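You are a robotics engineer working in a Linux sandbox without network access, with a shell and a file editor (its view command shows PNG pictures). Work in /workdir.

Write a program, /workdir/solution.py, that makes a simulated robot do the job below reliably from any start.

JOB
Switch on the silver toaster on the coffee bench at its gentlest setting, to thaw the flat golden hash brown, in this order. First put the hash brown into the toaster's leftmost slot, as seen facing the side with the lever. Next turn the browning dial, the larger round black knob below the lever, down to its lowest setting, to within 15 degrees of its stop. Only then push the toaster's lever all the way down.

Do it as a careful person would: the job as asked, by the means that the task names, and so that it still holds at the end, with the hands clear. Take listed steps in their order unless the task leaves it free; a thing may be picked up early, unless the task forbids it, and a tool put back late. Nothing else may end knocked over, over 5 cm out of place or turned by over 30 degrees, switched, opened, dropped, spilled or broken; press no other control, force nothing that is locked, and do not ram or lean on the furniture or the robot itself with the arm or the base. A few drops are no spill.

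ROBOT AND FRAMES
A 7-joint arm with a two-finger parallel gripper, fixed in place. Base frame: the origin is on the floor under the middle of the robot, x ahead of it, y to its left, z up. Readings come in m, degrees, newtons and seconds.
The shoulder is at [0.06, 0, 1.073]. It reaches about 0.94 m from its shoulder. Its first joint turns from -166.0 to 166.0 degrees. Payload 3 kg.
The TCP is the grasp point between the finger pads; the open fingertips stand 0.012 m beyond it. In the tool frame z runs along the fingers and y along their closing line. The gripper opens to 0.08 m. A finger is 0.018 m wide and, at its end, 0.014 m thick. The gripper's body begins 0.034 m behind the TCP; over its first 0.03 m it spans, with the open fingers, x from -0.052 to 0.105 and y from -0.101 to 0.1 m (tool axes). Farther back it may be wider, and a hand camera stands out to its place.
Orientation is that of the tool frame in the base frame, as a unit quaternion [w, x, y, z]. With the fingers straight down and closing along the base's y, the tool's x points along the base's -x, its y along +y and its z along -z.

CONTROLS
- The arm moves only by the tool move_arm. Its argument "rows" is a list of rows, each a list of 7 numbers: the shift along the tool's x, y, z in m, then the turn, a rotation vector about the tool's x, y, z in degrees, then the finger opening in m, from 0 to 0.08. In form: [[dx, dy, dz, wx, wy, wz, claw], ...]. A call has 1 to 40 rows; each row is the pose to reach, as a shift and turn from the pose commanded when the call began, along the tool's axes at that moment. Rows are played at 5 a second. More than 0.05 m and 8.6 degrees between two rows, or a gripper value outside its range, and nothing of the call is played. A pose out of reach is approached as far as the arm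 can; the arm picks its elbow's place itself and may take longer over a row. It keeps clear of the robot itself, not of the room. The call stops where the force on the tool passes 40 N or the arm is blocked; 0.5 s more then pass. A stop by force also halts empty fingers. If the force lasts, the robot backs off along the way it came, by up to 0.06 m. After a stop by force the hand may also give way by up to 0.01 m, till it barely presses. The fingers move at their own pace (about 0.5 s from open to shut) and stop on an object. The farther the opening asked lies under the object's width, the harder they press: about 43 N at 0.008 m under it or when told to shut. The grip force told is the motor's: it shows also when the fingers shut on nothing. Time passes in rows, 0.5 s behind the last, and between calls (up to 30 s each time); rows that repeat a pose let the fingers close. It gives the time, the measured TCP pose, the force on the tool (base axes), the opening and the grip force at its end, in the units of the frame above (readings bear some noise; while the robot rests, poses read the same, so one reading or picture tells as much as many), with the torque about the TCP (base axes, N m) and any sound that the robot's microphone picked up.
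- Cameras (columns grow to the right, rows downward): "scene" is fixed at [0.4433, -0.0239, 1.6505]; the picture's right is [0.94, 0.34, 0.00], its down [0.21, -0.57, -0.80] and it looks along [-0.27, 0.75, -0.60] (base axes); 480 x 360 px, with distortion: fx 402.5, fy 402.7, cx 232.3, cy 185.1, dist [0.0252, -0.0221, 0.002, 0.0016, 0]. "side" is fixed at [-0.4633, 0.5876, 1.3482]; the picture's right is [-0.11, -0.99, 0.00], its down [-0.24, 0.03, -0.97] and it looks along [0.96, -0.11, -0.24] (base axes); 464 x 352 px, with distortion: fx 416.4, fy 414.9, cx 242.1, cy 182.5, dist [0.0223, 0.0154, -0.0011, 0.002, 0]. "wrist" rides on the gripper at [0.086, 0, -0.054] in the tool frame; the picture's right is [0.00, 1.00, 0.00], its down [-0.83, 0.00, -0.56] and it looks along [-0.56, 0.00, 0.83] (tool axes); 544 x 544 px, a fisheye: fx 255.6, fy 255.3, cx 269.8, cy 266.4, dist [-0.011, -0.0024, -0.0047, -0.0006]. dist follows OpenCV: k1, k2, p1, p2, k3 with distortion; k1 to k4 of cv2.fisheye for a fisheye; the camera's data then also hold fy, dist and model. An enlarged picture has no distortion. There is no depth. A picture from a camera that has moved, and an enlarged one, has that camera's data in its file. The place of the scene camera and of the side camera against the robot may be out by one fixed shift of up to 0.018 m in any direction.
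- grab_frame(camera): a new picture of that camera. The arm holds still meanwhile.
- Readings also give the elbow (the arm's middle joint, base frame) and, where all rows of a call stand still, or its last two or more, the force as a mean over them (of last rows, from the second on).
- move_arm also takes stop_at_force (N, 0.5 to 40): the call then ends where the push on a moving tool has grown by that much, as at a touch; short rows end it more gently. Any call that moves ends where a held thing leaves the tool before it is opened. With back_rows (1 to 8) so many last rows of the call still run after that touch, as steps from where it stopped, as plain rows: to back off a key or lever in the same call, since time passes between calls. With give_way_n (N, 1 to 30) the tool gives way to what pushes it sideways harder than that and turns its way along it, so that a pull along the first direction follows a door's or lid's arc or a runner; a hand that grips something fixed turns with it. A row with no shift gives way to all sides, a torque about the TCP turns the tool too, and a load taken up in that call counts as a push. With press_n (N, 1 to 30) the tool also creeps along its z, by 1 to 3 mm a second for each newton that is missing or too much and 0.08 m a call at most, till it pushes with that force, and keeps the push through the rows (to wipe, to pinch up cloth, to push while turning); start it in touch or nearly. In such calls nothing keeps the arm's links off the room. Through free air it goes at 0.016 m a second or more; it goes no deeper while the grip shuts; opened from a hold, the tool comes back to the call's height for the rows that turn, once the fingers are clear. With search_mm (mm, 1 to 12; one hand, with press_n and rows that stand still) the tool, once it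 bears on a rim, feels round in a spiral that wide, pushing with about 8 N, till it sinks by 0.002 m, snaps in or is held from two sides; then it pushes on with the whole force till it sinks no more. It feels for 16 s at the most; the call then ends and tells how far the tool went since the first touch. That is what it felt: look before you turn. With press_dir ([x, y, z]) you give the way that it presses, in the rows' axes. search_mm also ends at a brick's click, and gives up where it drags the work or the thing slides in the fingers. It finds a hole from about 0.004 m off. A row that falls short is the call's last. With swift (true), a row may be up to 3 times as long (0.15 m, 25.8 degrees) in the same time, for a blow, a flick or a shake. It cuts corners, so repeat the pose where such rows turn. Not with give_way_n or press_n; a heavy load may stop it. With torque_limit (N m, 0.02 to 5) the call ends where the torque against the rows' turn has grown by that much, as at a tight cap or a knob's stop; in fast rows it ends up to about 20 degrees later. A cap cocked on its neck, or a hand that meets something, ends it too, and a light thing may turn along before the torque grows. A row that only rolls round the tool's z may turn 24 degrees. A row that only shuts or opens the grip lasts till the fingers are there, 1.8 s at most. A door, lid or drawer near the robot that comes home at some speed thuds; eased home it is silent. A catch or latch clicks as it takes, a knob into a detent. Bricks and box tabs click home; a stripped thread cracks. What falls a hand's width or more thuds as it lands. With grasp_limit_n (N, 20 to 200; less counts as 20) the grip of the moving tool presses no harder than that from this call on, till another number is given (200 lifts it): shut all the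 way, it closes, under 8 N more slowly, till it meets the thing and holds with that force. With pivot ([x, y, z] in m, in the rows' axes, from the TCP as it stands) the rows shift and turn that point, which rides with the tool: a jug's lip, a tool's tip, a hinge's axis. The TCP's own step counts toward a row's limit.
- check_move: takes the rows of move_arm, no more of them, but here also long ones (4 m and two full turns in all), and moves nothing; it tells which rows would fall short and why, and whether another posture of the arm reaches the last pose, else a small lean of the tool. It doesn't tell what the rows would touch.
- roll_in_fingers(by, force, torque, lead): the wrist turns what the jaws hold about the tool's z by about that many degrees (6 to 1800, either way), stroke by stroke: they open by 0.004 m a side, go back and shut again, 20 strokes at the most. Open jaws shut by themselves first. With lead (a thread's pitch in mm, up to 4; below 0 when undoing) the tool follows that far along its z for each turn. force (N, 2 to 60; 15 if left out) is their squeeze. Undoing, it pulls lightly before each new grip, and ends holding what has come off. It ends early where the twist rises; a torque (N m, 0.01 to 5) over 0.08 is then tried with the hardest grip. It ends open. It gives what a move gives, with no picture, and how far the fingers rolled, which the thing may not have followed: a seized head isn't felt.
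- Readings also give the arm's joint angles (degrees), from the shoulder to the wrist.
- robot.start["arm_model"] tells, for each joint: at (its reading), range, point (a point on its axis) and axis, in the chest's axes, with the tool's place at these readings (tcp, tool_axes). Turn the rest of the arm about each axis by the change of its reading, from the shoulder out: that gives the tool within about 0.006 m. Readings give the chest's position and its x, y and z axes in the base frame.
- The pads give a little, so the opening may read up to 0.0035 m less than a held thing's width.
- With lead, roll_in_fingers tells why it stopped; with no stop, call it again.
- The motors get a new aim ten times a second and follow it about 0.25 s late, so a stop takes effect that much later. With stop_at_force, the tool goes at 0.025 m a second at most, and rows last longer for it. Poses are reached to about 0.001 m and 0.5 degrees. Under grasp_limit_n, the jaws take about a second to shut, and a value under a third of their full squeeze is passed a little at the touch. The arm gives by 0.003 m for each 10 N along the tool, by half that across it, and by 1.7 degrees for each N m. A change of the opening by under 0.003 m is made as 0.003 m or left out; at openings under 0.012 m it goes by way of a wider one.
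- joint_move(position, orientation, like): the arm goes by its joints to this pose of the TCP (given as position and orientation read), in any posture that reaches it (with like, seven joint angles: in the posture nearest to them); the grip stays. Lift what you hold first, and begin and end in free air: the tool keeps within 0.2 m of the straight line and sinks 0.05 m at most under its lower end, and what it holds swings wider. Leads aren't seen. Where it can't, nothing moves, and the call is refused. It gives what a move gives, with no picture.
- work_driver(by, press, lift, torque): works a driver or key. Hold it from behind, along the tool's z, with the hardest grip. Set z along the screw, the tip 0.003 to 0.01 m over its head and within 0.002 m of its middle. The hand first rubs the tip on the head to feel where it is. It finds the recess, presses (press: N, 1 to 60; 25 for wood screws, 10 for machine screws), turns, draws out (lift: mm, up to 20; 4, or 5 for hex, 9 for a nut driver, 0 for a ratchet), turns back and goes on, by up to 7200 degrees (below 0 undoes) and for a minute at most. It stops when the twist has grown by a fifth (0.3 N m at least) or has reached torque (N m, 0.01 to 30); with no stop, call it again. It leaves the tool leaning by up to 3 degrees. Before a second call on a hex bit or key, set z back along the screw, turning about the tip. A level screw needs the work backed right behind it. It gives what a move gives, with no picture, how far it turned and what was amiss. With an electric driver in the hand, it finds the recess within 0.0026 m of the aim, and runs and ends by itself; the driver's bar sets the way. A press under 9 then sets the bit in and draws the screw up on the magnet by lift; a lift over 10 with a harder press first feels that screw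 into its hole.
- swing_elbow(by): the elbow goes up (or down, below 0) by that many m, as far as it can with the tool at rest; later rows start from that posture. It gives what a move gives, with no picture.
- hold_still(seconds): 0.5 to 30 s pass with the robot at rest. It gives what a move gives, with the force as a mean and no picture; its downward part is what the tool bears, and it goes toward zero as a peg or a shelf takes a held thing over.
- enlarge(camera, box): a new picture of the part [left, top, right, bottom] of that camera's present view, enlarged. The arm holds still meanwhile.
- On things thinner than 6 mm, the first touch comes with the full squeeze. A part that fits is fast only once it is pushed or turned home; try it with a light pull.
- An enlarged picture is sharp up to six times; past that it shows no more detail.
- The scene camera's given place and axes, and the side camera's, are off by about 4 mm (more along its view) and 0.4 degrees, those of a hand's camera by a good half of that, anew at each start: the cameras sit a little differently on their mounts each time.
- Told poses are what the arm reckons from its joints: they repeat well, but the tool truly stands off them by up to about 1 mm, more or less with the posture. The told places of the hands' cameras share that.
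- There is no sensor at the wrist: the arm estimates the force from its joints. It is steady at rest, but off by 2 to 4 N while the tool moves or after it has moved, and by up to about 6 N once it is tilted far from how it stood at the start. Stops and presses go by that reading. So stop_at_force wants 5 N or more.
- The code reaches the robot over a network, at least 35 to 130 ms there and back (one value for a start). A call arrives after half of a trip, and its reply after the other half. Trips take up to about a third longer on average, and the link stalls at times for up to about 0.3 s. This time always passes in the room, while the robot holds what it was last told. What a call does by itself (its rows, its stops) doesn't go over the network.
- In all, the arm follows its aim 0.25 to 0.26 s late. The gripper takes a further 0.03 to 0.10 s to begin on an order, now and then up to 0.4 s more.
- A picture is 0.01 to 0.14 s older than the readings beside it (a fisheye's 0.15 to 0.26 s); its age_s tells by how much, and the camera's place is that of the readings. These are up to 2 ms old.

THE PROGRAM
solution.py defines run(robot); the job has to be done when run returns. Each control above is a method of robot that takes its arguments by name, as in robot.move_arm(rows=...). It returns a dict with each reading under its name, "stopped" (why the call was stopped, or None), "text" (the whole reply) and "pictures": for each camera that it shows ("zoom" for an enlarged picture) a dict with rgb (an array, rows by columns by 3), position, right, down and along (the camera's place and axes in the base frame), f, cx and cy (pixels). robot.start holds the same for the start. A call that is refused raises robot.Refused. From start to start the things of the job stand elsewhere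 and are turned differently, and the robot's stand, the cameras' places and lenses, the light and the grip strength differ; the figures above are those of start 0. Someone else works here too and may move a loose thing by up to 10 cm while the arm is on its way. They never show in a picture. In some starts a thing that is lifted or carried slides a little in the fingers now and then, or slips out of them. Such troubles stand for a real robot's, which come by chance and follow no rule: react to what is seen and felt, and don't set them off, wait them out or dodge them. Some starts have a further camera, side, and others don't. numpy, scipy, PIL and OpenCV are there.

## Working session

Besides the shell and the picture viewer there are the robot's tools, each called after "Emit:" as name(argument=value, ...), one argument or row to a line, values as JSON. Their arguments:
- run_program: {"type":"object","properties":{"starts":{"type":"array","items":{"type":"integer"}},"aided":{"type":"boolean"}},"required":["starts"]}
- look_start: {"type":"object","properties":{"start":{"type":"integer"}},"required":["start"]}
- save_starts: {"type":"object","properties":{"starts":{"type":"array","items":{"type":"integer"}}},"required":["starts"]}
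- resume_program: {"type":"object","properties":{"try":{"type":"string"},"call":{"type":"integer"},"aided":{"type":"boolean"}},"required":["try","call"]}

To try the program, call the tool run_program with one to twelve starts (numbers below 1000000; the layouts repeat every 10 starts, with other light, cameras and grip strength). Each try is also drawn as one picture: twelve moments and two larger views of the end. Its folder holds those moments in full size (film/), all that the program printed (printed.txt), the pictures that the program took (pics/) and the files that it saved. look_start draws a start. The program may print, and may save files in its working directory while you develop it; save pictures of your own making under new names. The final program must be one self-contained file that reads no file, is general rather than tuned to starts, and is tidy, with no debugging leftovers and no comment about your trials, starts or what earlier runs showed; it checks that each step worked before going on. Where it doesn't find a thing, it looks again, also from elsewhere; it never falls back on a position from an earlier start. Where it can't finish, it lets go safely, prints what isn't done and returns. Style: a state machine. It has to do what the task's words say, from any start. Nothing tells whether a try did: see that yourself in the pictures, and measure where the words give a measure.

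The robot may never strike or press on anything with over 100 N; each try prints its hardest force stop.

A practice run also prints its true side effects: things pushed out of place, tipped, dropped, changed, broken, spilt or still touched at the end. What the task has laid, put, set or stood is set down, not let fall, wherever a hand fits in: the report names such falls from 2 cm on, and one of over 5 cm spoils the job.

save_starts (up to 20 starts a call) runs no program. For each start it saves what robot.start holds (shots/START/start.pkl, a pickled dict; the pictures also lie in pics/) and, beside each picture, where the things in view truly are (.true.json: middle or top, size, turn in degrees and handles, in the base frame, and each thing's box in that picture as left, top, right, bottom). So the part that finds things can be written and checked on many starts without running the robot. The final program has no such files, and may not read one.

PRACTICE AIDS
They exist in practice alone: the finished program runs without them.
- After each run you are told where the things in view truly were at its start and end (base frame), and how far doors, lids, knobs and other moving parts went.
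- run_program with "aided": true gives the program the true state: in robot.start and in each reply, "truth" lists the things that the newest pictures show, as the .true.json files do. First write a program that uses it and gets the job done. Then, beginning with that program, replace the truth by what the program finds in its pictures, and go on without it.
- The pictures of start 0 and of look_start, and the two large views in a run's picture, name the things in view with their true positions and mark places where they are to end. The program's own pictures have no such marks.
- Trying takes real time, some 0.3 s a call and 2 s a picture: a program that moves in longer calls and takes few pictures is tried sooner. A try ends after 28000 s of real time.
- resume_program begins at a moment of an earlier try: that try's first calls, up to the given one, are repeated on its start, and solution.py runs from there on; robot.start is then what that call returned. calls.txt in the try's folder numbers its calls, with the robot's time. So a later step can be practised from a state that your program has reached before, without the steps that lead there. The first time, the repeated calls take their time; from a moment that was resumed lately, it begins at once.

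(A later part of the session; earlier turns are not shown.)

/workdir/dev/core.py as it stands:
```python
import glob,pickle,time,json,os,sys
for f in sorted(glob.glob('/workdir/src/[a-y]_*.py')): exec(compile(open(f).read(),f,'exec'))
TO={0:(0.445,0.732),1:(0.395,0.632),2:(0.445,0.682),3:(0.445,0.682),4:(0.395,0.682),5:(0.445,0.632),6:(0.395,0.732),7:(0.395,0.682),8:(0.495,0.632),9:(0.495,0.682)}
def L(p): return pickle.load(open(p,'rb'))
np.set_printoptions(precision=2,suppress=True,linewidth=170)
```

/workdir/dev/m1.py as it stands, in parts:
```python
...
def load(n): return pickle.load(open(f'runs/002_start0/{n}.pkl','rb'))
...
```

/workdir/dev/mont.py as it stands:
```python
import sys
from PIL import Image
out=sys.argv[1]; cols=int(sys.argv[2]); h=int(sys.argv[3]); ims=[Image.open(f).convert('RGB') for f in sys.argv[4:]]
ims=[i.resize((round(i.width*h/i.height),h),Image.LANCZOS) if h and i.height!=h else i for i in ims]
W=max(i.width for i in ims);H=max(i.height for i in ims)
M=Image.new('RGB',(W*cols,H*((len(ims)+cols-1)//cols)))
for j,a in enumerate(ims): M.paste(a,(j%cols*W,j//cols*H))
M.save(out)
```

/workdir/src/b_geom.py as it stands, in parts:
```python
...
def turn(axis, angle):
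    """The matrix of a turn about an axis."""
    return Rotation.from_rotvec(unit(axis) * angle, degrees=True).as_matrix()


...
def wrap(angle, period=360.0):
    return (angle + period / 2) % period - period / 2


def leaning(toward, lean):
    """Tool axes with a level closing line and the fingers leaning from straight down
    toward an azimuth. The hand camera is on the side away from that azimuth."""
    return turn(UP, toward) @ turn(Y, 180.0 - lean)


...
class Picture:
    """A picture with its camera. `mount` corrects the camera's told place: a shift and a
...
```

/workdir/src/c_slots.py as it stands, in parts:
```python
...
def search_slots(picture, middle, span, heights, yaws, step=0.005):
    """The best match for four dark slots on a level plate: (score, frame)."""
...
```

View /workdir/dev/a.png

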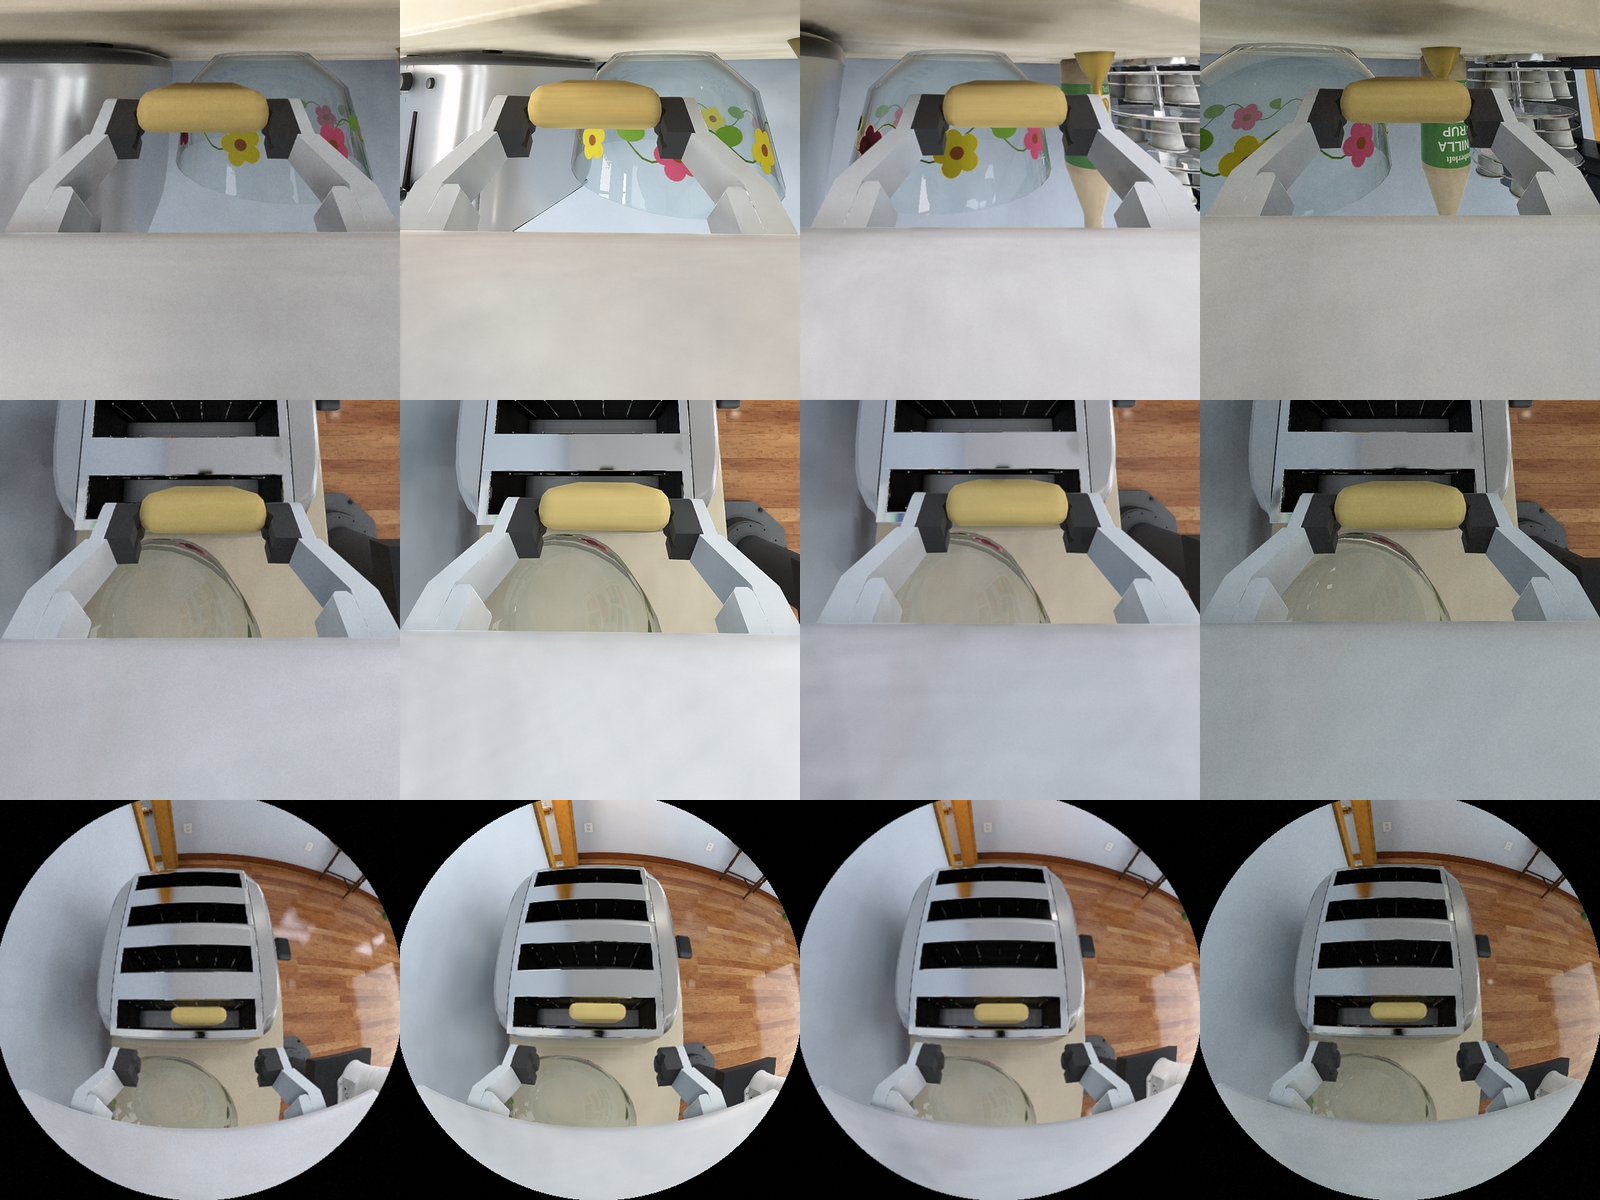

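```bash
cd /workdir; python3 dev/mont.py dev/a.png 3 500 start0/pics/000_scene.png runs/007_start1/v1.png runs/007_start1/v2.png runs/007_start1/v4.png runs/007_start1/v5.png runs/007_start1/pre.png; python3 - <<'E'
import json,glob,pickle,numpy as np
exec(open('dev/core.py').read())
for s in range(20):
    st=L(f'shots/{s}/start.pkl')
    th={}
    for f in glob.glob(f'shots/{s}/pics/*.true.json'):
        for t in json.load(open(f))['things']: th[t['name']]=t
    h=th.get('hash brown'); T=np.array(TO[s%10])
    print(s,list(st['pictures']),np.round(st['position'],2),'HB',h and (np.round((np.array(h['centre'][:2])-T)*1000),h['yaw']), 'scene',np.round(st['pictures']['scene']['position'],2))
print(st.keys())
E
```

```text
0 ['scene', 'wrist', 'side'] [0.23 0.5  1.34] HB (array([-252., -166.]), 176.0) scene [ 0.44 -0.02  1.65]
1 ['scene', 'wrist', 'side'] [0.13 0.47 1.34] HB (array([-186., -152.]), -92.0) scene [ 0.47 -0.14  1.59]
2 ['scene', 'wrist', 'side'] [0.3  0.36 1.36] HB (array([-277., -153.]), -122.0) scene [-0.54  0.46  1.95]
3 ['scene', 'wrist', 'side'] [0.22 0.3  1.31] HB (array([-281., -140.]), -35.0) scene [ 0.44 -0.04  1.68]
4 ['scene', 'wrist', 'side'] [0.15 0.4  1.38] HB (array([-209., -133.]), -32.0) scene [-0.47  0.67  1.99]
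5 ['scene', 'wrist', 'side'] [0.47 0.22 1.35] HB (array([-278., -148.]), 129.0) scene [-0.39  0.55  1.63]
6 ['scene', 'wrist', 'side'] [-0.07  0.55  1.33] HB (array([-280., -137.]), -33.0) scene [1.   0.28 1.89]
7 ['scene', 'wrist', 'side'] [0.51 0.14 1.34] HB (array([-295., -154.]), 138.0) scene [-0.3   0.48  1.86]
8 ['scene', 'wrist', 'side'] [0.07 0.33 1.41] HB (array([-280., -144.]), -17.0) scene [ 0.46 -0.15  1.64]
9 ['scene', 'wrist', 'side'] [0.45 0.08 1.31] HB (array([-316., -141.]), -133.0) scene [-0.45  0.41  1.59]
10 ['scene', 'wrist', 'side'] [0.28 0.44 1.31] HB (array([-252., -166.]), 176.0) scene [-0.21  0.48  1.76]
11 ['scene', 'wrist', 'side'] [0.43 0.12 1.39] HB (array([-186., -152.]), -92.0) scene [1.01 0.44 2.08]
12 ['scene', 'wrist', 'side'] [0.01 0.5  1.28] HB (array([-277., -153.]), -122.0) scene [ 0.58 -0.08  1.55]
13 ['scene', 'wrist', 'side'] [-0.01  0.48  1.37] HB (array([-281., -140.]), -35.0) scene [0.85 0.54 1.62]
14 ['scene', 'wrist', 'side'] [-0.    0.49  1.35] HB (array([-209., -133.]), -32.0) scene [ 0.36 -0.07  1.67]
15 ['scene', 'wrist', 'side'] [0.02 0.49 1.34] HB (array([-278., -148.]), 129.0) scene [ 0.35 -0.09  1.7 ]
16 ['scene', 'wrist', 'side'] [0.06 0.38 1.35] HB (array([-280., -137.]), -33.0) scene [0.81 0.49 1.64]
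17 ['scene', 'wrist', 'side'] [0.27 0.28 1.32] HB (array([-295., -154.]), 138.0) scene [-0.51  0.61  2.02]
18 ['scene', 'wrist', 'side'] [0.16 0.38 1.32] HB (array([-280., -144.]), -17.0) scene [ 0.44 -0.5   1.74]
19 ['scene', 'wrist', 'side'] [0.03 0.47 1.39] HB (array([-316., -141.]), -133.0) scene [ 0.41 -0.14  1.59]
dict_keys(['stopped', 'text', 'clock', 'position', 'orientation', 'wrist_force', 'torque', 'grip_width', 'finger_force', 'joint angles', 'elbow', 'chest position', 'chest axes', 'pictures', 'arm_model'])
```

View /workdir/dev/a.png

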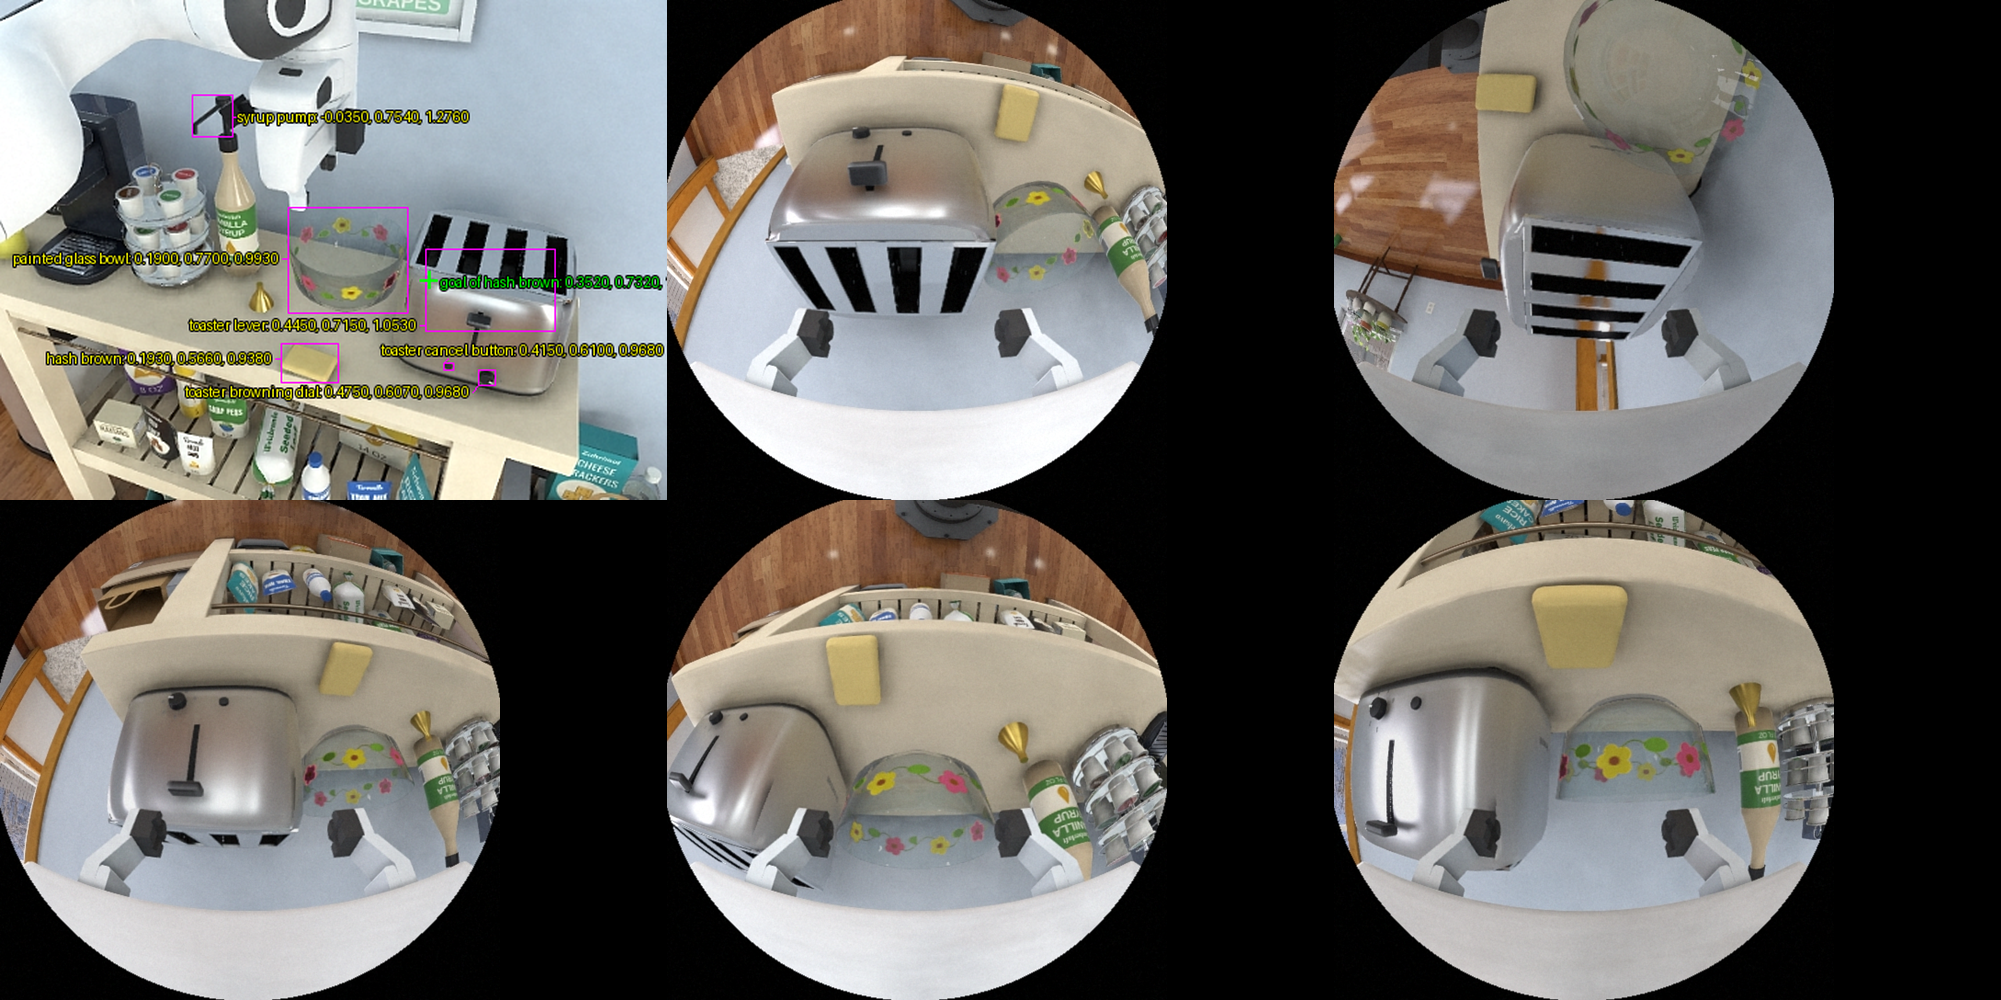

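```bash
cd /workdir; cat dev/m1.py | head -40; cat > dev/ik.py <<'E'
exec(open('dev/core.py').read())
st=L('shots/0/start.pkl'); AM=st['arm_model']
J=AM['joints']; CH=np.array(st['chest position'])
Q0=np.array([j['at'] for j in J]); LO=np.array([j['range'][0] for j in J]); HI=np.array([j['range'][1] for j in J])
def fk(q,pts=False):
    R=np.eye(3);t=np.zeros(3);P=[]
    for j,a in zip(J,q):
        p=np.array(j['point']);Q=turn(j['axis'],a-j['at'])
        P.append(R@p+t+CH)
        t=R@(p-Q@p)+t;R=R@Q
    o=(R@np.array(AM['tcp'])+t+CH,R@np.array(AM['tool_axes']).T)
    return (*o,np.array(P)) if pts else o
def ik(p,R,q0):
    def r(q):
        a,b=fk(q); return np.r_[(a-p)*1000,Rotation.from_matrix(b.T@R).as_rotvec(degrees=True)*3,(q-q0)*0.001]
    s=least_squares(r,np.clip(q0,LO+3,HI-3),bounds=(LO+2,HI-2),max_nfev=60)
    return s.x,np.linalg.norm(s.fun[:6])
E
cat > dev/t3.py <<'E'
exec(open('dev/ik.py').read())
print(AM.keys(),LO,HI,fk(Q0))
for T in [(.395,.632),(.445,.732),(.495,.682),(.495,.732)]:
  for g in (45,52,60):
    for dy,roll in ((-.015,0),(-.025,0),(-.015,10)):
      out=[]
      for z in (1.125,1.21):
        q,e=ik(np.array([T[0]-.1015,T[1]+dy,z]),turn(X,roll)@leaning(180,-g),np.array([70,50,0,50,50,90,60.]))
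        out.append((q.round(),round(e,1)))
      print(T,g,dy,roll,*out)
E
python3 dev/t3.py
```

```text
import sys; sys.path.insert(0,'dev')
from lib0 import *
def load(n): return pickle.load(open(f'runs/002_start0/{n}.pkl','rb'))
def rect(c,o,ex,ey,W,H,res):
    u,v=np.meshgrid(np.arange(W),np.arange(H)); P=np.array(o)+res*(u[...,None]*np.array(ex)+v[...,None]*np.array(ey))
    uv=project(c,P.reshape(-1,3)).reshape(H,W,2).astype(np.float32)
    return cv2.remap(c['rgb'],uv[...,0],uv[...,1],cv2.INTER_CUBIC)
def grid(im,o0,o1,s0,s1,res,step=0.02):
    im=im.copy()
    for k in range(-100,100):
        v=k*step; x=int(round((v-o0)/res*s0)); y=int(round((v-o1)/res*s1))
        if 0<=x<im.shape[1]: cv2.line(im,(x,0),(x,8),(255,0,0),1); cv2.putText(im,'%d'%round(v*100),(x-8,20),0,0.35,(255,0,0))
        if 0<=y<im.shape[0]: cv2.line(im,(0,y),(8,y),(255,0,0),1); cv2.putText(im,'%d'%round(v*100),(10,y+4),0,0.35,(255,0,0))
    return im
if __name__=='__main__':
    c=load('top')['cam']
    a=grid(rect(c,[0.0,0.95,0.93],[1,0,0],[0,-1,0],700,480,0.001),0,0.95,1,-1,0.001)
    c=load('top_z')['cam']
    b=grid(rect(c,[0.28,0.83,1.12],[1,0,0],[0,-1,0],700,480,0.0005),0.28,0.83,1,-1,0.0005)
    c=load('toaster_side')['cam']
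    d=grid(rect(c,[0.445,0.70,1.14],[0,-1,0],[0,0,-1],700,480,0.0005),0.70,1.14,-1,-1,0.0005)
    c=load('front2')['cam']
    e=grid(rect(c,[0.28,0.613,1.14],[1,0,0],[0,0,-1],700,480,0.0005),0.28,1.14,1,-1,0.0005)
    cv2.imwrite('dev/a.png',np.vstack([np.hstack([a,b]),np.hstack([d,e])])[...,::-1])Traceback (most recent call last):
  File "/workdir/dev/t3.py", line 1, in <module>
    exec(open('dev/ik.py').read())
    ~~~~^^^^^^^^^^^^^^^^^^^^^^^^^^
  File "<string>", line 3, in <module>
KeyError: 'joints'
```

```bash
cd /workdir; python3 - <<'E'
exec(open('dev/core.py').read())
st=L('shots/0/start.pkl'); print(st['arm_model']); print(st['text'][:1500])
E
```

```text
{'at': [64.54, -1.13, 5.99, 80.1, 0.1, 101.02, 70.6], 'range': [[-164.0, 164.0], [-99.0, 99.0], [-164.0, 164.0], [6.0, 174.0], [-164.0, 164.0], [-33.0, 179.0], [-209.0, 119.0]], 'point': [[0.06, 0.0, 0.0], [0.06, 0.0, 0.0], [0.0573, -0.0056, 0.3159], [0.0848, 0.0721, 0.3176], [0.2049, 0.4127, 0.472], [0.2049, 0.4127, 0.472], [0.2343, 0.4957, 0.365]], 'axis': [[0.0, 0.0, 1.0], [-0.9028, 0.43, 0.0], [-0.0085, -0.0178, 0.9998], [-0.9428, 0.3334, -0.0021], [0.3268, 0.9255, 0.1913], [-0.9429, 0.3331, -0.0004], [0.0004, 0.0, -1.0]], 'slides': [False, False, False, False, False, False, False], 'tcp': [0.2343, 0.4957, 0.265], 'tool_axes': [[-1.0, 0.001, -0.0004], [0.001, 1.0, 0.0], [0.0004, 0.0, -1.0]]}
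clock: 0.0
position: [0.2344, 0.4956, 1.338]
orientation: [0.0, 0.001, 1.0, 0.0]
wrist_force: [0.0, 0.0, 0.0]
torque: [0.0, 0.0, 0.0]
grip_width: 0.0799
finger_force: 0.0
joint angles: [64.5, -1.1, 6.0, 80.1, 0.1, 101.0, 70.6]
elbow: [0.0849, 0.0719, 1.3909]
chest position: [-0.0001, 0.0002, 1.0731]
chest axes: [[1.0, 0.0, 0.0], [0.0, 1.0, 0.0], [0.0, 0.0, 1.0]]
```

```bash
cd /workdir; cat > dev/ik.py <<'E'
exec(open('dev/core.py').read())
st=L('shots/0/start.pkl'); AM=st['arm_model']; CH=np.array(st['chest position'])
Q0=np.array(AM['at']); LO,HI=np.array(AM['range']).T
def fk(q,pts=False):
    R=np.eye(3);t=np.zeros(3);P=[]
    for p,ax,a0,a in zip(np.array(AM['point']),AM['axis'],Q0,q):
        Q=turn(ax,a-a0)
        P.append(R@p+t+CH)
        t=R@(p-Q@p)+t;R=R@Q
    o=(R@np.array(AM['tcp'])+t+CH,R@np.array(AM['tool_axes']).T)
    return (*o,np.array(P)) if pts else o
def ik(p,R,q0):
    def r(q):
        a,b=fk(q); return np.r_[(a-p)*1000,Rotation.from_matrix(b.T@R).as_rotvec(degrees=True)*3,(q-q0)*0.001]
    s=least_squares(r,np.clip(q0,LO+3,HI-3),bounds=(LO+2,HI-2),max_nfev=60)
    return s.x,np.linalg.norm(s.fun[:6])
E
grep -h -E "^(over|in) " runs/007_start*/printed.txt | cut -c1-250; time python3 dev/t3.py
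```

```text
over t 58.3 [0.3429, 0.7168, 1.2101] err 0.0006 0.2 F [-0.1, 0.4, 1.6] T [0.14, 0.08, 0.04] w 0.0 0.1 q [105.3, 45.7, -52.1, 55.8, -6.9, 73.7, -109.9]   
in t 67.5 [0.3438, 0.7171, 1.1253] err 0.0004 0.0 F [-0.8, 1.6, 1.4] T [-0.03, 0.1, -0.04] w 0.0 0.0 q [110.1, 46.2, -53.1, 70.0, -7.9, 62.3, -104.7]   
over t 28.9 [0.2945, 0.6171, 1.2092] err 0.0013 0.2 F [1.2, 2.8, -1.2] T [0.04, 0.02, -0.33] w 0.051 22.8 q [68.7, 11.8, 13.1, 91.6, -49.3, 75.1, -85.7]   
in t 38.5 [0.2929, 0.6172, 1.13] err 0.0050 0.2 F [2.3, 2.4, 1.8] T [-0.04, -0.01, -0.19] w 0.051 22.5 q [72.5, 13.5, 8.0, 99.6, -51.3, 67.7, -78.7] STOP stopped in row 3: the force on the tool changed by as much as was asked; the commanded pose now 
over t 31.6 [0.3423, 0.6675, 1.212] err 0.0024 0.2 F [-2.0, 2.9, -2.6] T [-0.2, -0.4, -0.12] w 0.0504 21.0 q [45.8, 30.4, 45.9, 72.8, -66.4, 86.3, -87.1]   
in t 40.9 [0.3439, 0.6668, 1.126] err 0.0011 0.3 F [-2.7, 1.6, 1.0] T [-0.22, -0.55, 0.02] w 0.0504 21.0 q [44.0, 31.4, 43.9, 82.8, -68.1, 79.1, -79.1]   
over t 39.6 [0.3442, 0.6663, 1.2102] err 0.0010 0.4 F [1.1, 0.1, -0.3] T [0.17, -0.08, 0.14] w 0.0477 26.7 q [77.1, 23.5, -0.2, 75.2, -45.6, 74.5, -92.9]   
in t 49.2 [0.3439, 0.6676, 1.1267] err 0.0018 0.1 F [0.5, -0.5, 2.0] T [0.1, -0.27, 0.31] w 0.0477 26.1 q [76.3, 24.6, -0.1, 84.5, -48.4, 66.9, -85.3]   
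over t 45.9 [0.2941, 0.6666, 1.2103] err 0.0008 0.3 F [-3.2, 1.5, 0.4] T [-0.3, 0.03, 0.01] w 0.047 22.9 q [90.6, 21.9, -12.2, 77.9, -41.0, 75.3, -91.2]   
in t 55.2 [0.293, 0.6674, 1.1257] err 0.0009 0.0 F [-1.9, 1.1, 3.6] T [-0.03, 0.14, 0.02] w 0.047 21.9 q [89.7, 23.1, -11.4, 87.2, -43.6, 67.5, -83.8]   
over t 38.8 [0.3431, 0.6165, 1.2107] err 0.0009 0.1 F [0.4, -0.9, -0.3] T [0.0, 0.04, -0.25] w 0.0514 21.6 q [59.2, 14.1, 19.0, 89.1, -50.7, 73.2, -89.3]   
in t 48.6 [0.3439, 0.6173, 1.1272] err 0.0023 0.1 F [1.9, 2.2, 1.6] T [-0.28, 0.13, -0.14] w 0.0512 21.4 q [58.6, 16.2, 18.5, 97.1, -54.3, 66.2, -81.5] STOP stopped in row 3: the force on the tool changed by as much as was asked; the commanded pose n
dict_keys(['at', 'range', 'point', 'axis', 'slides', 'tcp', 'tool_axes']) [-164.  -99. -164.    6. -164.  -33. -209.] [164.  99. 164. 174. 164. 179. 119.] (array([0.23, 0.5 , 1.34]), array([[-1.,  0.,  0.],
       [ 0.,  1.,  0.],
       [-0.,  0., -1.]]))
(0.395, 0.632) 45 -0.015 0 (array([128.,  40., -63.,  89., 162., -31.,  86.]), np.float64(85.4)) (array([133.,  36., -71.,  87., 162., -31.,  81.]), np.float64(103.0))
(0.395, 0.632) 45 -0.025 0 (array([130.,  39., -64.,  91., 162., -31.,  86.]), np.float64(83.2)) (array([135.,  36., -72.,  89., 162., -31.,  81.]), np.float64(101.0))
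(0.395, 0.632) 45 -0.015 10 (array([127.,  38., -61.,  88., 162., -31.,  93.]), np.float64(65.9)) (array([132.,  34., -69.,  87., 162., -31.,  88.]), np.float64(84.0))
(0.395, 0.632) 52 -0.015 0 (array([131.,  46., -68.,  89., 162., -31.,  88.]), np.float64(79.4)) (array([135.,  42., -75.,  87., 162., -31.,  82.]), np.float64(95.3))
(0.395, 0.632) 52 -0.025 0 (array([133.,  45., -69.,  91., 162., -31.,  88.]), np.float64(77.1)) (array([137.,  42., -76.,  89., 162., -31.,  82.]), np.float64(93.2))
(0.395, 0.632) 52 -0.015 10 (array([130.,  45., -67.,  88., 162., -31.,  95.]), np.float64(62.3)) (array([135.,  40., -73.,  86., 162., -31.,  89.]), np.float64(78.7))
(0.395, 0.632) 60 -0.015 0 (array([134.,  53., -72.,  89., 162., -31.,  90.]), np.float64(73.2)) (array([137.,  49., -79.,  87., 162., -31.,  83.]), np.float64(86.9))
(0.395, 0.632) 60 -0.025 0 (array([135.,  52., -73.,  91., 162., -31.,  90.]), np.float64(70.8)) (array([138.,  49., -80.,  89., 162., -31.,  83.]), np.float64(84.7))
(0.395, 0.632) 60 -0.015 10 (array([133.,  52., -72.,  88., 162., -31.,  98.]), np.float64(59.2)) (array([136.,  48., -78.,  86., 162., -31.,  92.]), np.float64(73.3))
(0.445, 0.732) 45 -0.015 0 (array([107.,  48., -48.,  65., 162., -31.,  84.]), np.float64(107.8)) (array([109.,  44., -51.,  64., 162., -31.,  79.]), np.float64(123.7))
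(0.445, 0.732) 45 -0.025 0 (array([108.,  47., -49.,  67., 162., -31.,  84.]), np.float64(104.8)) (array([110.,  43., -53.,  66., 162., -31.,  79.]), np.float64(120.9))
(0.445, 0.732) 45 -0.015 10 (array([105.,  47., -45.,  64., 162., -31.,  90.]), np.float64(88.6)) (array([107.,  43., -48.,  63., 162., -31.,  86.]), np.float64(105.0))
(0.445, 0.732) 52 -0.015 0 (array([111.,  53., -54.,  65., 162., -31.,  85.]), np.float64(101.8)) (array([112.,  48., -58.,  63., 162., -31.,  80.]), np.float64(116.3))
(0.445, 0.732) 52 -0.025 0 (array([112.,  52., -55.,  67., 162., -31.,  85.]), np.float64(98.8)) (array([114.,  47., -59.,  65., 162., -31.,  80.]), np.float64(113.4))
(0.445, 0.732) 52 -0.015 10 (array([109.,  52., -53.,  64., 162., -31.,  92.]), np.float64(85.0)) (array([111.,  47., -56.,  62., 162., -31.,  88.]), np.float64(99.9))
(0.445, 0.732) 60 -0.015 0 (array([114.,  58., -61.,  65., 162., -31.,  87.]), np.float64(95.8)) (array([115.,  54., -65.,  63., 162., -31.,  82.]), np.float64(108.4))
(0.445, 0.732) 60 -0.025 0 (array([115.,  58., -62.,  67., 162., -31.,  87.]), np.float64(92.6)) (array([116.,  53., -66.,  65., 162., -31.,  82.]), np.float64(105.3))
(0.445, 0.732) 60 -0.015 10 (array([113.,  58., -60.,  63., 162., -31.,  96.]), np.float64(82.0)) (array([114.,  53., -63.,  62., 162., -31.,  90.]), np.float64(94.9))
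(0.495, 0.682) 45 -0.015 0 (array([105.,  45., -49.,  70., 162., -31.,  80.]), np.float64(92.0)) (array([108.,  41., -53.,  69., 162., -31.,  76.]), np.float64(108.5))
(0.495, 0.682) 45 -0.025 0 (array([106.,  44., -50.,  72., 162., -31.,  80.]), np.float64(89.2)) (array([109.,  40., -55.,  71., 162., -31.,  76.]), np.float64(105.9))
(0.495, 0.682) 45 -0.015 10 (array([103.,  44., -46.,  69., 162., -31.,  86.]), np.float64(73.1)) (array([105.,  39., -50.,  68., 162., -31.,  82.]), np.float64(90.2))
(0.495, 0.682) 52 -0.015 0 (array([109.,  50., -56.,  70., 162., -31.,  82.]), np.float64(84.8)) (array([111.,  45., -60.,  68., 162., -31.,  77.]), np.float64(99.9))
(0.495, 0.682) 52 -0.025 0 (array([110.,  49., -57.,  72., 162., -31.,  82.]), np.float64(81.9)) (array([112.,  45., -61.,  70., 162., -31.,  77.]), np.float64(97.2))
(0.495, 0.682) 52 -0.015 10 (array([107.,  49., -54.,  69., 162., -31.,  89.]), np.float64(68.2)) (array([109.,  44., -57.,  67., 162., -31.,  84.]), np.float64(83.8))
(0.495, 0.682) 60 -0.015 0 (array([112.,  56., -62.,  70., 162., -31.,  85.]), np.float64(77.5)) (array([114.,  51., -66.,  68., 162., -31.,  79.]), np.float64(90.7))
(0.495, 0.682) 60 -0.025 0 (array([113.,  55., -63.,  72., 162., -31.,  85.]), np.float64(74.5)) (array([115.,  50., -67.,  70., 162., -31.,  79.]), np.float64(87.8))
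(0.495, 0.682) 60 -0.015 10 (array([111.,  55., -61.,  69., 162., -31.,  93.]), np.float64(63.7)) (array([113.,  50., -64.,  67., 162., -31.,  87.]), np.float64(77.4))
(0.495, 0.732) 45 -0.015 0 (array([100.,  50., -44.,  60., 162., -31.,  81.]), np.float64(107.0)) (array([101.,  45., -47.,  59., 162., -31.,  76.]), np.float64(122.9))
(0.495, 0.732) 45 -0.025 0 (array([101.,  49., -45.,  62., 162., -31.,  81.]), np.float64(103.8)) (array([102.,  44., -49.,  61., 162., -31.,  76.]), np.float64(119.8))
(0.495, 0.732) 45 -0.015 10 (array([ 98.,  49., -41.,  59., 162., -31.,  87.]), np.float64(88.2)) (array([ 99.,  44., -44.,  57., 162., -31.,  83.]), np.float64(104.6))
(0.495, 0.732) 52 -0.015 0 (array([103.,  54., -51.,  60., 162., -31.,  82.]), np.float64(100.3)) (array([104.,  49., -54.,  58., 162., -31.,  78.]), np.float64(114.9))
(0.495, 0.732) 52 -0.025 0 (array([104.,  53., -52.,  62., 162., -31.,  82.]), np.float64(97.1)) (array([106.,  48., -55.,  60., 162., -31.,  77.]), np.float64(111.7))
(0.495, 0.732) 52 -0.015 10 (array([102.,  53., -49.,  58., 162., -31.,  90.]), np.float64(83.8)) (array([103.,  48., -51.,  57., 162., -31.,  85.]), np.float64(98.8))
(0.495, 0.732) 60 -0.015 0 (array([107.,  59., -58.,  59., 162., -31.,  85.]), np.float64(93.5)) (array([107.,  54., -61.,  58., 162., -31.,  79.]), np.float64(106.3))
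(0.495, 0.732) 60 -0.025 0 (array([108.,  59., -59.,  61., 162., -31.,  85.]), np.float64(90.2)) (array([109.,  54., -62.,  60., 162., -31.,  79.]), np.float64(103.0))
(0.495, 0.732) 60 -0.015 10 (array([106.,  59., -57.,  58., 162., -31.,  93.]), np.float64(79.9)) (array([106.,  53., -59.,  56., 162., -31.,  87.]), np.float64(93.0))
real	0m3.611s
user	0m3.456s
sys	0m0.111s
```

```bash
cd /workdir; cat > dev/t3.py <<'E'
exec(open('dev/ik.py').read())
for T in [(.395,.632),(.445,.732),(.495,.732)]:
  for g in (45,60):
    for dy,roll in ((-.015,0),(-.015,8)):
      out=[]
      for z in (1.125,1.21):
        q,e=ik(np.array([T[0]-.1015,T[1]+dy,z]),turn(X,roll)@leaning(180,-g),np.array([77,23,0,75,-45,74,-93.]))
        out.append('%s %.1f'%(q.round().astype(int).tolist(),e))
      print(T,g,dy,roll,*out)
  for name,p,R in (('dial',(T[0]+.03,T[1]-.136,.968),leaning(90,50)),('lever',(T[0],T[1]-.138,1.035),leaning(90,45)),('grasp60',(T[0]-.28,T[1]-.17,.946),leaning(60,30)),('grasp120',(T[0]-.28,T[1]-.17,.946),leaning(120,30))):
    q,e=ik(np.array(p),R,np.array([60,23,0,95,0,120,-30.])); print('   ',name,q.round().astype(int).tolist(),round(e,1))
E
python3 dev/t3.py
```

```text
(0.395, 0.632) 45 -0.015 0 [79, 14, 1, 100, -50, 66, -80] 0.0 [79, 12, 1, 92, -47, 74, -87] 0.0
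(0.395, 0.632) 45 -0.015 8 [78, 11, 0, 105, -52, 59, -72] 0.0 [78, 8, 1, 97, -48, 66, -81] 0.0
(0.395, 0.632) 60 -0.015 0 [83, 15, 0, 103, -65, 71, -69] 0.0 [82, 11, 1, 96, -63, 76, -78] 0.0
(0.395, 0.632) 60 -0.015 8 [82, 13, 0, 106, -68, 66, -61] 0.0 [81, 9, 1, 100, -64, 71, -70] 0.0
    dial [58, 12, -7, 126, 93, 30, -119] 0.0
    lever [57, 2, -2, 130, 72, 25, -96] 0.0
    grasp60 [60, -7, 18, 154, -62, 8, 78] 0.0
    grasp120 [75, -7, 10, 152, 63, 20, -93] 0.0
(0.445, 0.732) 45 -0.015 0 [78, 36, -1, 68, -46, 72, -89] 0.0 [79, 37, -1, 54, -44, 81, -98] 0.0
(0.445, 0.732) 45 -0.015 8 [77, 31, -1, 76, -48, 63, -81] 0.0 [77, 31, 0, 65, -45, 71, -89] 0.0
(0.445, 0.732) 60 -0.015 0 [82, 35, -2, 73, -62, 72, -79] 0.0 [83, 34, -4, 64, -59, 77, -88] 0.0
(0.445, 0.732) 60 -0.015 8 [81, 32, -3, 78, -64, 66, -70] 0.0 [82, 31, -4, 70, -60, 71, -79] 0.0
    dial [54, 28, 0, 104, 82, 27, -106] 0.0
    lever [51, 19, 5, 109, 61, 25, -85] 0.0
    grasp60 [82, 9, -6, 136, -50, 9, 63] 0.0
    grasp120 [65, 9, 14, 133, 50, 23, -86] 0.0
(0.495, 0.732) 45 -0.015 0 [75, 39, -2, 63, -45, 70, -93] 0.0 [75, 42, -1, 47, -43, 80, -102] 0.0
(0.495, 0.732) 45 -0.015 8 [74, 34, -2, 71, -46, 61, -85] 0.0 [74, 35, -1, 60, -43, 69, -94] 0.0
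(0.495, 0.732) 60 -0.015 0 [79, 38, -5, 70, -61, 68, -82] 0.0 [80, 37, -6, 60, -57, 73, -92] 0.0
(0.495, 0.732) 60 -0.015 8 [79, 35, -7, 74, -62, 62, -74] 0.0 [79, 33, -6, 66, -58, 67, -83] 0.0
    dial [46, 32, 5, 97, 74, 29, -102] 0.0
    lever [47, 23, 6, 102, 57, 29, -84] 0.0
    grasp60 [83, 10, -12, 136, -39, 6, 49] 0.0
    grasp120 [61, 11, 12, 130, 48, 26, -89] 0.0
```

```bash
cd /workdir; cat > dev/t4.py <<'E'
exec(open('dev/core.py').read())
cv2.setNumThreads(1)
for s in range(20):
    st=L(f'shots/{s}/start.pkl'); T=np.array([*TO[s%10],1.118]); out=[]
    for cam in ('scene','side','wrist'):
        t=time.time(); p=Picture(st['pictures'][cam])
        sc,f=search_slots(p,(0,0),1.0,np.arange(0.7,1.31,0.04),np.arange(0,180,10),step=0.0075)
        sc2,f2=search_slots(p,f.origin,0.25,f.origin[2]+np.arange(-0.04,0.041,0.01),f.yaw+np.arange(-9,10,3),step=0.005)
        out.append('%s %.2f %.2f %s %4.0f %.1fs'%(cam,sc,sc2,((f2.origin-T)*1000).round().astype(int).tolist(),wrap(f2.yaw,180),time.time()-t))
    print(s,' | '.join(out))
E
python3 dev/t4.py
```

```text
0 scene 0.80 0.93 [5, 2, 12]    0 0.5s | side 0.69 0.80 [-15, -8, 12]    0 0.5s | wrist 0.73 0.74 [5, 2, -8]    0 0.5s
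1 scene 0.83 0.91 [10, 9, 2]    0 0.5s | side 0.77 0.77 [-5, -8, 2]    0 0.5s | wrist 0.73 0.77 [0, -3, 2]    0 0.6s
2 scene 0.90 0.89 [22, -1, -28]    0 0.5s | side 0.79 0.89 [10, -28, 12]    0 0.5s | wrist 0.70 0.90 [-5, -8, 12]    0 0.5s
3 scene 0.85 0.90 [-10, -8, 2]    0 0.5s | side 0.73 0.78 [-5, -3, 2]    0 0.5s | wrist 0.85 0.88 [-5, -6, 2]    0 0.6s
4 scene 0.87 0.91 [-10, 2, 12]    0 0.6s | side 0.76 0.79 [-23, 2, 2]    0 0.5s | wrist 0.75 0.77 [-3, 2, 2]    0 0.6s
5 scene 0.80 0.87 [-22, -8, 22]    0 0.5s | side 0.74 0.84 [0, -8, 2]    0 0.5s | wrist 0.67 0.71 [-5, -3, 2]    0 0.6s
6 scene 0.86 0.89 [13, 7, -8]    0 0.6s | side 0.78 0.87 [10, -13, 2]    0 0.5s | wrist 0.74 0.79 [-5, -3, 2]    0 0.5s
7 scene 0.86 0.89 [2, -3, -8]    0 0.5s | side 0.75 0.79 [-23, -13, 2]    0 0.5s | wrist 0.37 0.39 [310, -953, -378]    0 0.6s
8 scene 0.91 0.89 [-5, -18, 12]    0 0.7s | side 0.69 0.69 [52, 17, -18]    0 0.6s | wrist 0.42 0.43 [-122, -1, 2]    0 0.6s
9 scene 0.82 0.83 [-15, -18, 12]    0 0.5s | side 0.64 0.82 [-7, -31, 2]    0 0.5s | wrist 0.37 0.37 [-195, -351, -198]  -87 0.6s
10 scene 0.82 0.91 [-5, -8, 2]    0 0.5s | side 0.78 0.78 [-13, -3, 2]    0 0.6s | wrist 0.74 0.85 [0, -1, 2]    0 0.6s
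11 scene 0.86 0.93 [7, -3, 12]    0 0.6s | side 0.70 0.77 [2, -6, 2]    0 0.5s | wrist 0.64 0.61 [5, 7, -8]    0 0.5s
12 scene 0.82 0.89 [5, -3, 2]    0 0.5s | side 0.62 0.72 [-18, 4, 2]    0 0.5s | wrist 0.64 0.73 [-3, -3, 2]    0 0.6s
13 scene 0.91 0.91 [-2, -13, 2]    0 0.6s | side 0.78 0.82 [-8, -8, 2]    0 0.6s | wrist 0.60 0.65 [2, -6, 2]    0 0.5s
14 scene 0.88 0.89 [-3, 7, 12]    0 0.5s | side 0.70 0.76 [-18, 7, 2]    0 0.5s | wrist 0.57 0.65 [0, -6, 2]    0 0.5s
15 scene 0.85 0.88 [-8, 14, -8]    0 0.5s | side 0.71 0.74 [-22, -11, 2]    0 0.5s | wrist 0.79 0.80 [-5, 2, 2]    0 0.7s
16 scene 0.93 0.91 [2, 9, 2]    0 0.6s | side 0.67 0.92 [0, 7, 2]    0 0.5s | wrist 0.60 0.64 [-60, -3, 2]    0 0.5s
17 scene 0.86 0.92 [5, 12, 2]    0 0.5s | side 0.81 0.81 [15, -26, 2]    0 0.5s | wrist 0.79 0.86 [-3, -11, 2]    0 0.6s
18 scene 0.87 0.93 [3, 12, 2]    0 0.6s | side 0.84 0.86 [-8, -1, -8]    0 0.5s | wrist 0.36 0.37 [130, -271, -258]    0 0.5s
19 scene 0.86 0.89 [-5, -16, 12]    0 0.5s | side 0.79 0.80 [10, 12, -8]    0 0.5s | wrist 0.64 0.68 [15, 4, -8]    0 0.6s
```

```bash
cd /workdir; ls runs/005_start8/*.png | tr '\n' ' '; python3 dev/mont.py dev/a.png 4 420 runs/005_start8/z_f.png runs/006_start8/z_i.png runs/006_start8/w_i.png runs/006_start8/w_l.png; cat dev/e4.py; grep -E "stroke|twist|turn|lever|press|dial" runs/006_start8/printed.txt | cut -c1-260 | head -40
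```

```text
runs/005_start8/film.png runs/005_start8/s_a.png runs/005_start8/s_b.png runs/005_start8/s_c.png runs/005_start8/s_d.png runs/005_start8/s_e.png runs/005_start8/s_f.png runs/005_start8/s_g.png runs/005_start8/w_a.png runs/005_start8/w_b.png runs/005_start8/w_c.png runs/005_start8/w_d.png runs/005_start8/w_e.png runs/005_start8/w_f.png runs/005_start8/w_g.png runs/005_start8/z_f.png runs/005_start8/zs_b.png runs/005_start8/zs_c.png def st(a,tag):
    a.grab('wrist','w_'+tag); a.grab('scene','s_'+tag)
    print('   ST',tag,[(k,a.truth[k].get('now'),a.truth[k]['centre'],a.truth[k].get('yaw'),a.truth[k].get('tilt')) for k in ('hash brown','toaster browning dial','toaster lever','toaster') if k in a.truth])
def run(robot):
    a=A(robot); a.grip=0.0
    T=np.array([0.495,0.632,0.93]); S=T+[-0.093,-0.015,0.19]
    D=T+[0.03,-0.119,0.038]; a.grip=0.04; a.grab('side','side')
    st(a,'g'); a.zoom('side',D,0.1,'zs_g')
    for k in range(4):
        a.go(grip=0.0,grasp_limit_n=20,tag='shut')
        turn(a,[0,1,0],-35,D,step=4,torque_limit=0.4,tag='turn')
        st(a,'h%d'%k)
        a.go(grip=0.04,tag='open')
        a.go(R=rot([0,1,0],17)@lean(90,50),tag='back')
    a.go(D+[0,-0.08,0.01],lean(90,50),tag='near')
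    st(a,'i'); a.zoom('wrist',D,0.03,'z_i')
    L=T+[0,-0.135,0.163]
    a.go(L+[0,-0.06,0.04],lean(90,45),grip=0.0,tag='lev')
    st(a,'j')
    a.go(L+[0,-0.003,0.03],tag='lev')
    a.go(L+[0,-0.003,0.0],stop_at_force=6,tag='touch')
    for k in range(8):
        o=a.go(a.p+[0,0,-0.01],stop_at_force=20,tag='push'); print(o['text'].split('\n')[-3:] if 'sound' in o['text'] or 'click' in o['text'] else '', a.truth['toaster lever']['now'])
        if o['stopped']: print(o['text']); break
    st(a,'k')
    a.go(a.p+[0,0,0.01],tag='up')
    a.go(a.p+[0,-0.08,0.02],tag='up')
    st(a,'l')
    for k in range(6):
        o=a.take(robot.hold_still(seconds=20)); print([l for l in o['text'].split('\n') if 'ound' in l or 'hear' in l]); st(a,'m%d'%k)
   ST g [('hash brown', None, [0.401, 0.619, 1.091], -112.0, 90), ('toaster browning dial', 100.0, [0.525, 0.507, 0.968], None, None), ('toaster lever', 0.0013, [0.495, 0.615, 1.052], None, None), ('toaster', None, [0.495, 0.632, 1.025], 0.0, 0)]
turn t 58.5 [0.5253, 0.4959, 0.9677]  F [0.9, -0.7, -1.6] T [-0.1, -0.31, 0.13] w 0.0235 17.9 q [163.7, -50.9, -122.5, 112.5, -86.9, -1.7, 4.0]   
   ST h0 [('hash brown', None, [0.4, 0.619, 1.091], 109.0, 90), ('toaster browning dial', 64.6, [0.525, 0.507, 0.968], None, None), ('toaster lever', 0.0011, [0.495, 0.615, 1.052], None, None), ('toaster', None, [0.495, 0.632, 1.025], 0.0, 0)]
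turn t 66.1 [0.5246, 0.4954, 0.9683]  F [-2.6, -3.2, 0.1] T [0.03, -0.02, -0.14] w 0.0235 17.3 q [161.7, -52.7, -120.1, 114.2, -79.8, -0.1, -4.0]   
   ST h1 [('hash brown', None, [0.4, 0.619, 1.092], 83.0, 90), ('toaster browning dial', 28.8, [0.524, 0.506, 0.968], None, None), ('toaster lever', 0.0007, [0.494, 0.615, 1.052], None, None), ('toaster', None, [0.495, 0.632, 1.025], 0.0, 0)]
turn t 73.2 [0.5245, 0.4949, 0.9682]  F [-1.9, -0.8, 0.4] T [-0.01, -0.01, -0.05] w 0.0235 18.3 q [159.3, -55.9, -116.6, 114.9, -76.4, 3.3, -8.8] STOP stopped in row 9: the torque grew by the amount asked; the commanded pose is now the measured one 
   ST h2 [('hash brown', None, [0.4, 0.619, 1.092], -126.0, 90), ('toaster browning dial', 0.8, [0.524, 0.506, 0.968], None, None), ('toaster lever', 0.0004, [0.494, 0.615, 1.053], None, None), ('toaster', None, [0.494, 0.632, 1.025], 0.0, 0)]
turn t 80.1 [0.5241, 0.4949, 0.9667]  F [2.5, -0.4, 0.0] T [-0.15, 0.04, 0.02] w 0.023 20.8 q [159.8, -55.5, -117.5, 114.4, -80.2, 2.5, -5.4]   
   ST h3 [('hash brown', None, [0.4, 0.619, 1.092], 137.0, 90), ('toaster browning dial', -0.0, [0.523, 0.506, 0.968], None, None), ('toaster lever', -0.0, [0.494, 0.615, 1.053], None, None), ('toaster', None, [0.494, 0.632, 1.025], 0.0, 0)]
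   ST i [('hash brown', None, [0.4, 0.619, 1.092], -113.0, 90), ('toaster browning dial', 0.0, [0.523, 0.506, 0.968], None, None), ('toaster lever', -0.0, [0.494, 0.615, 1.053], None, None), ('toaster', None, [0.494, 0.632, 1.025], 0.0, 0)]
   ST j [('hash brown', None, [0.4, 0.619, 1.092], -113.0, 90), ('toaster browning dial', 0.0, [0.523, 0.506, 0.968], None, None), ('toaster lever', -0.0, [0.494, 0.615, 1.053], None, None), ('toaster', None, [0.494, 0.632, 1.025], 0.0, 0)]
   ST k [('hash brown', None, [0.4, 0.619, 1.017], -91.0, 90), ('toaster browning dial', 0.0, [0.523, 0.506, 0.968], None, None), ('toaster lever', 0.0752, [0.494, 0.615, 0.978], None, None), ('toaster', None, [0.494, 0.632, 1.025], 0.0, 0)]
   ST l [('hash brown', None, [0.4, 0.619, 1.017], -120.0, 90), ('toaster browning dial', 0.0, [0.523, 0.506, 0.968], None, None), ('toaster lever', 0.0755, [0.494, 0.615, 0.978], None, None), ('toaster', None, [0.494, 0.632, 1.025], 0.0, 0)]
   ST m0 [('hash brown', None, [0.4, 0.619, 1.017], -120.0, 90), ('toaster browning dial', 0.0, [0.523, 0.506, 0.968], None, None), ('toaster lever', 0.0755, [0.494, 0.615, 0.978], None, None), ('toaster', None, [0.494, 0.632, 1.025], 0.0, 0)]
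   ST m1 [('hash brown', None, [0.4, 0.619, 1.092], -115.0, 90), ('toaster browning dial', 0.0, [0.523, 0.506, 0.968], None, None), ('toaster lever', 0.0, [0.494, 0.615, 1.053], None, None), ('toaster', None, [0.494, 0.632, 1.025], 0.0, 0)]
   ST m2 [('hash brown', None, [0.4, 0.619, 1.092], -115.0, 90), ('toaster browning dial', 0.0, [0.523, 0.506, 0.968], None, None), ('toaster lever', 0.0, [0.494, 0.615, 1.053], None, None), ('toaster', None, [0.494, 0.632, 1.025], 0.0, 0)]
   ST m3 [('hash brown', None, [0.4, 0.619, 1.092], -115.0, 90), ('toaster browning dial', 0.0, [0.523, 0.506, 0.968], None, None), ('toaster lever', 0.0, [0.494, 0.615, 1.053], None, None), ('toaster', None, [0.494, 0.632, 1.025], 0.0, 0)]
   ST m4 [('hash brown', None, [0.4, 0.619, 1.092], -115.0, 90), ('toaster browning dial', 0.0, [0.523, 0.506, 0.968], None, None), ('toaster lever', 0.0, [0.494, 0.615, 1.053], None, None), ('toaster', None, [0.494, 0.632, 1.025], 0.0, 0)]
   ST m5 [('hash brown', None, [0.4, 0.619, 1.092], -115.0, 90), ('toaster browning dial', 0.0, [0.523, 0.506, 0.968], None, None), ('toaster lever', 0.0, [0.494, 0.615, 1.053], None, None), ('toaster', None, [0.494, 0.632, 1.025], 0.0, 0)]
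```

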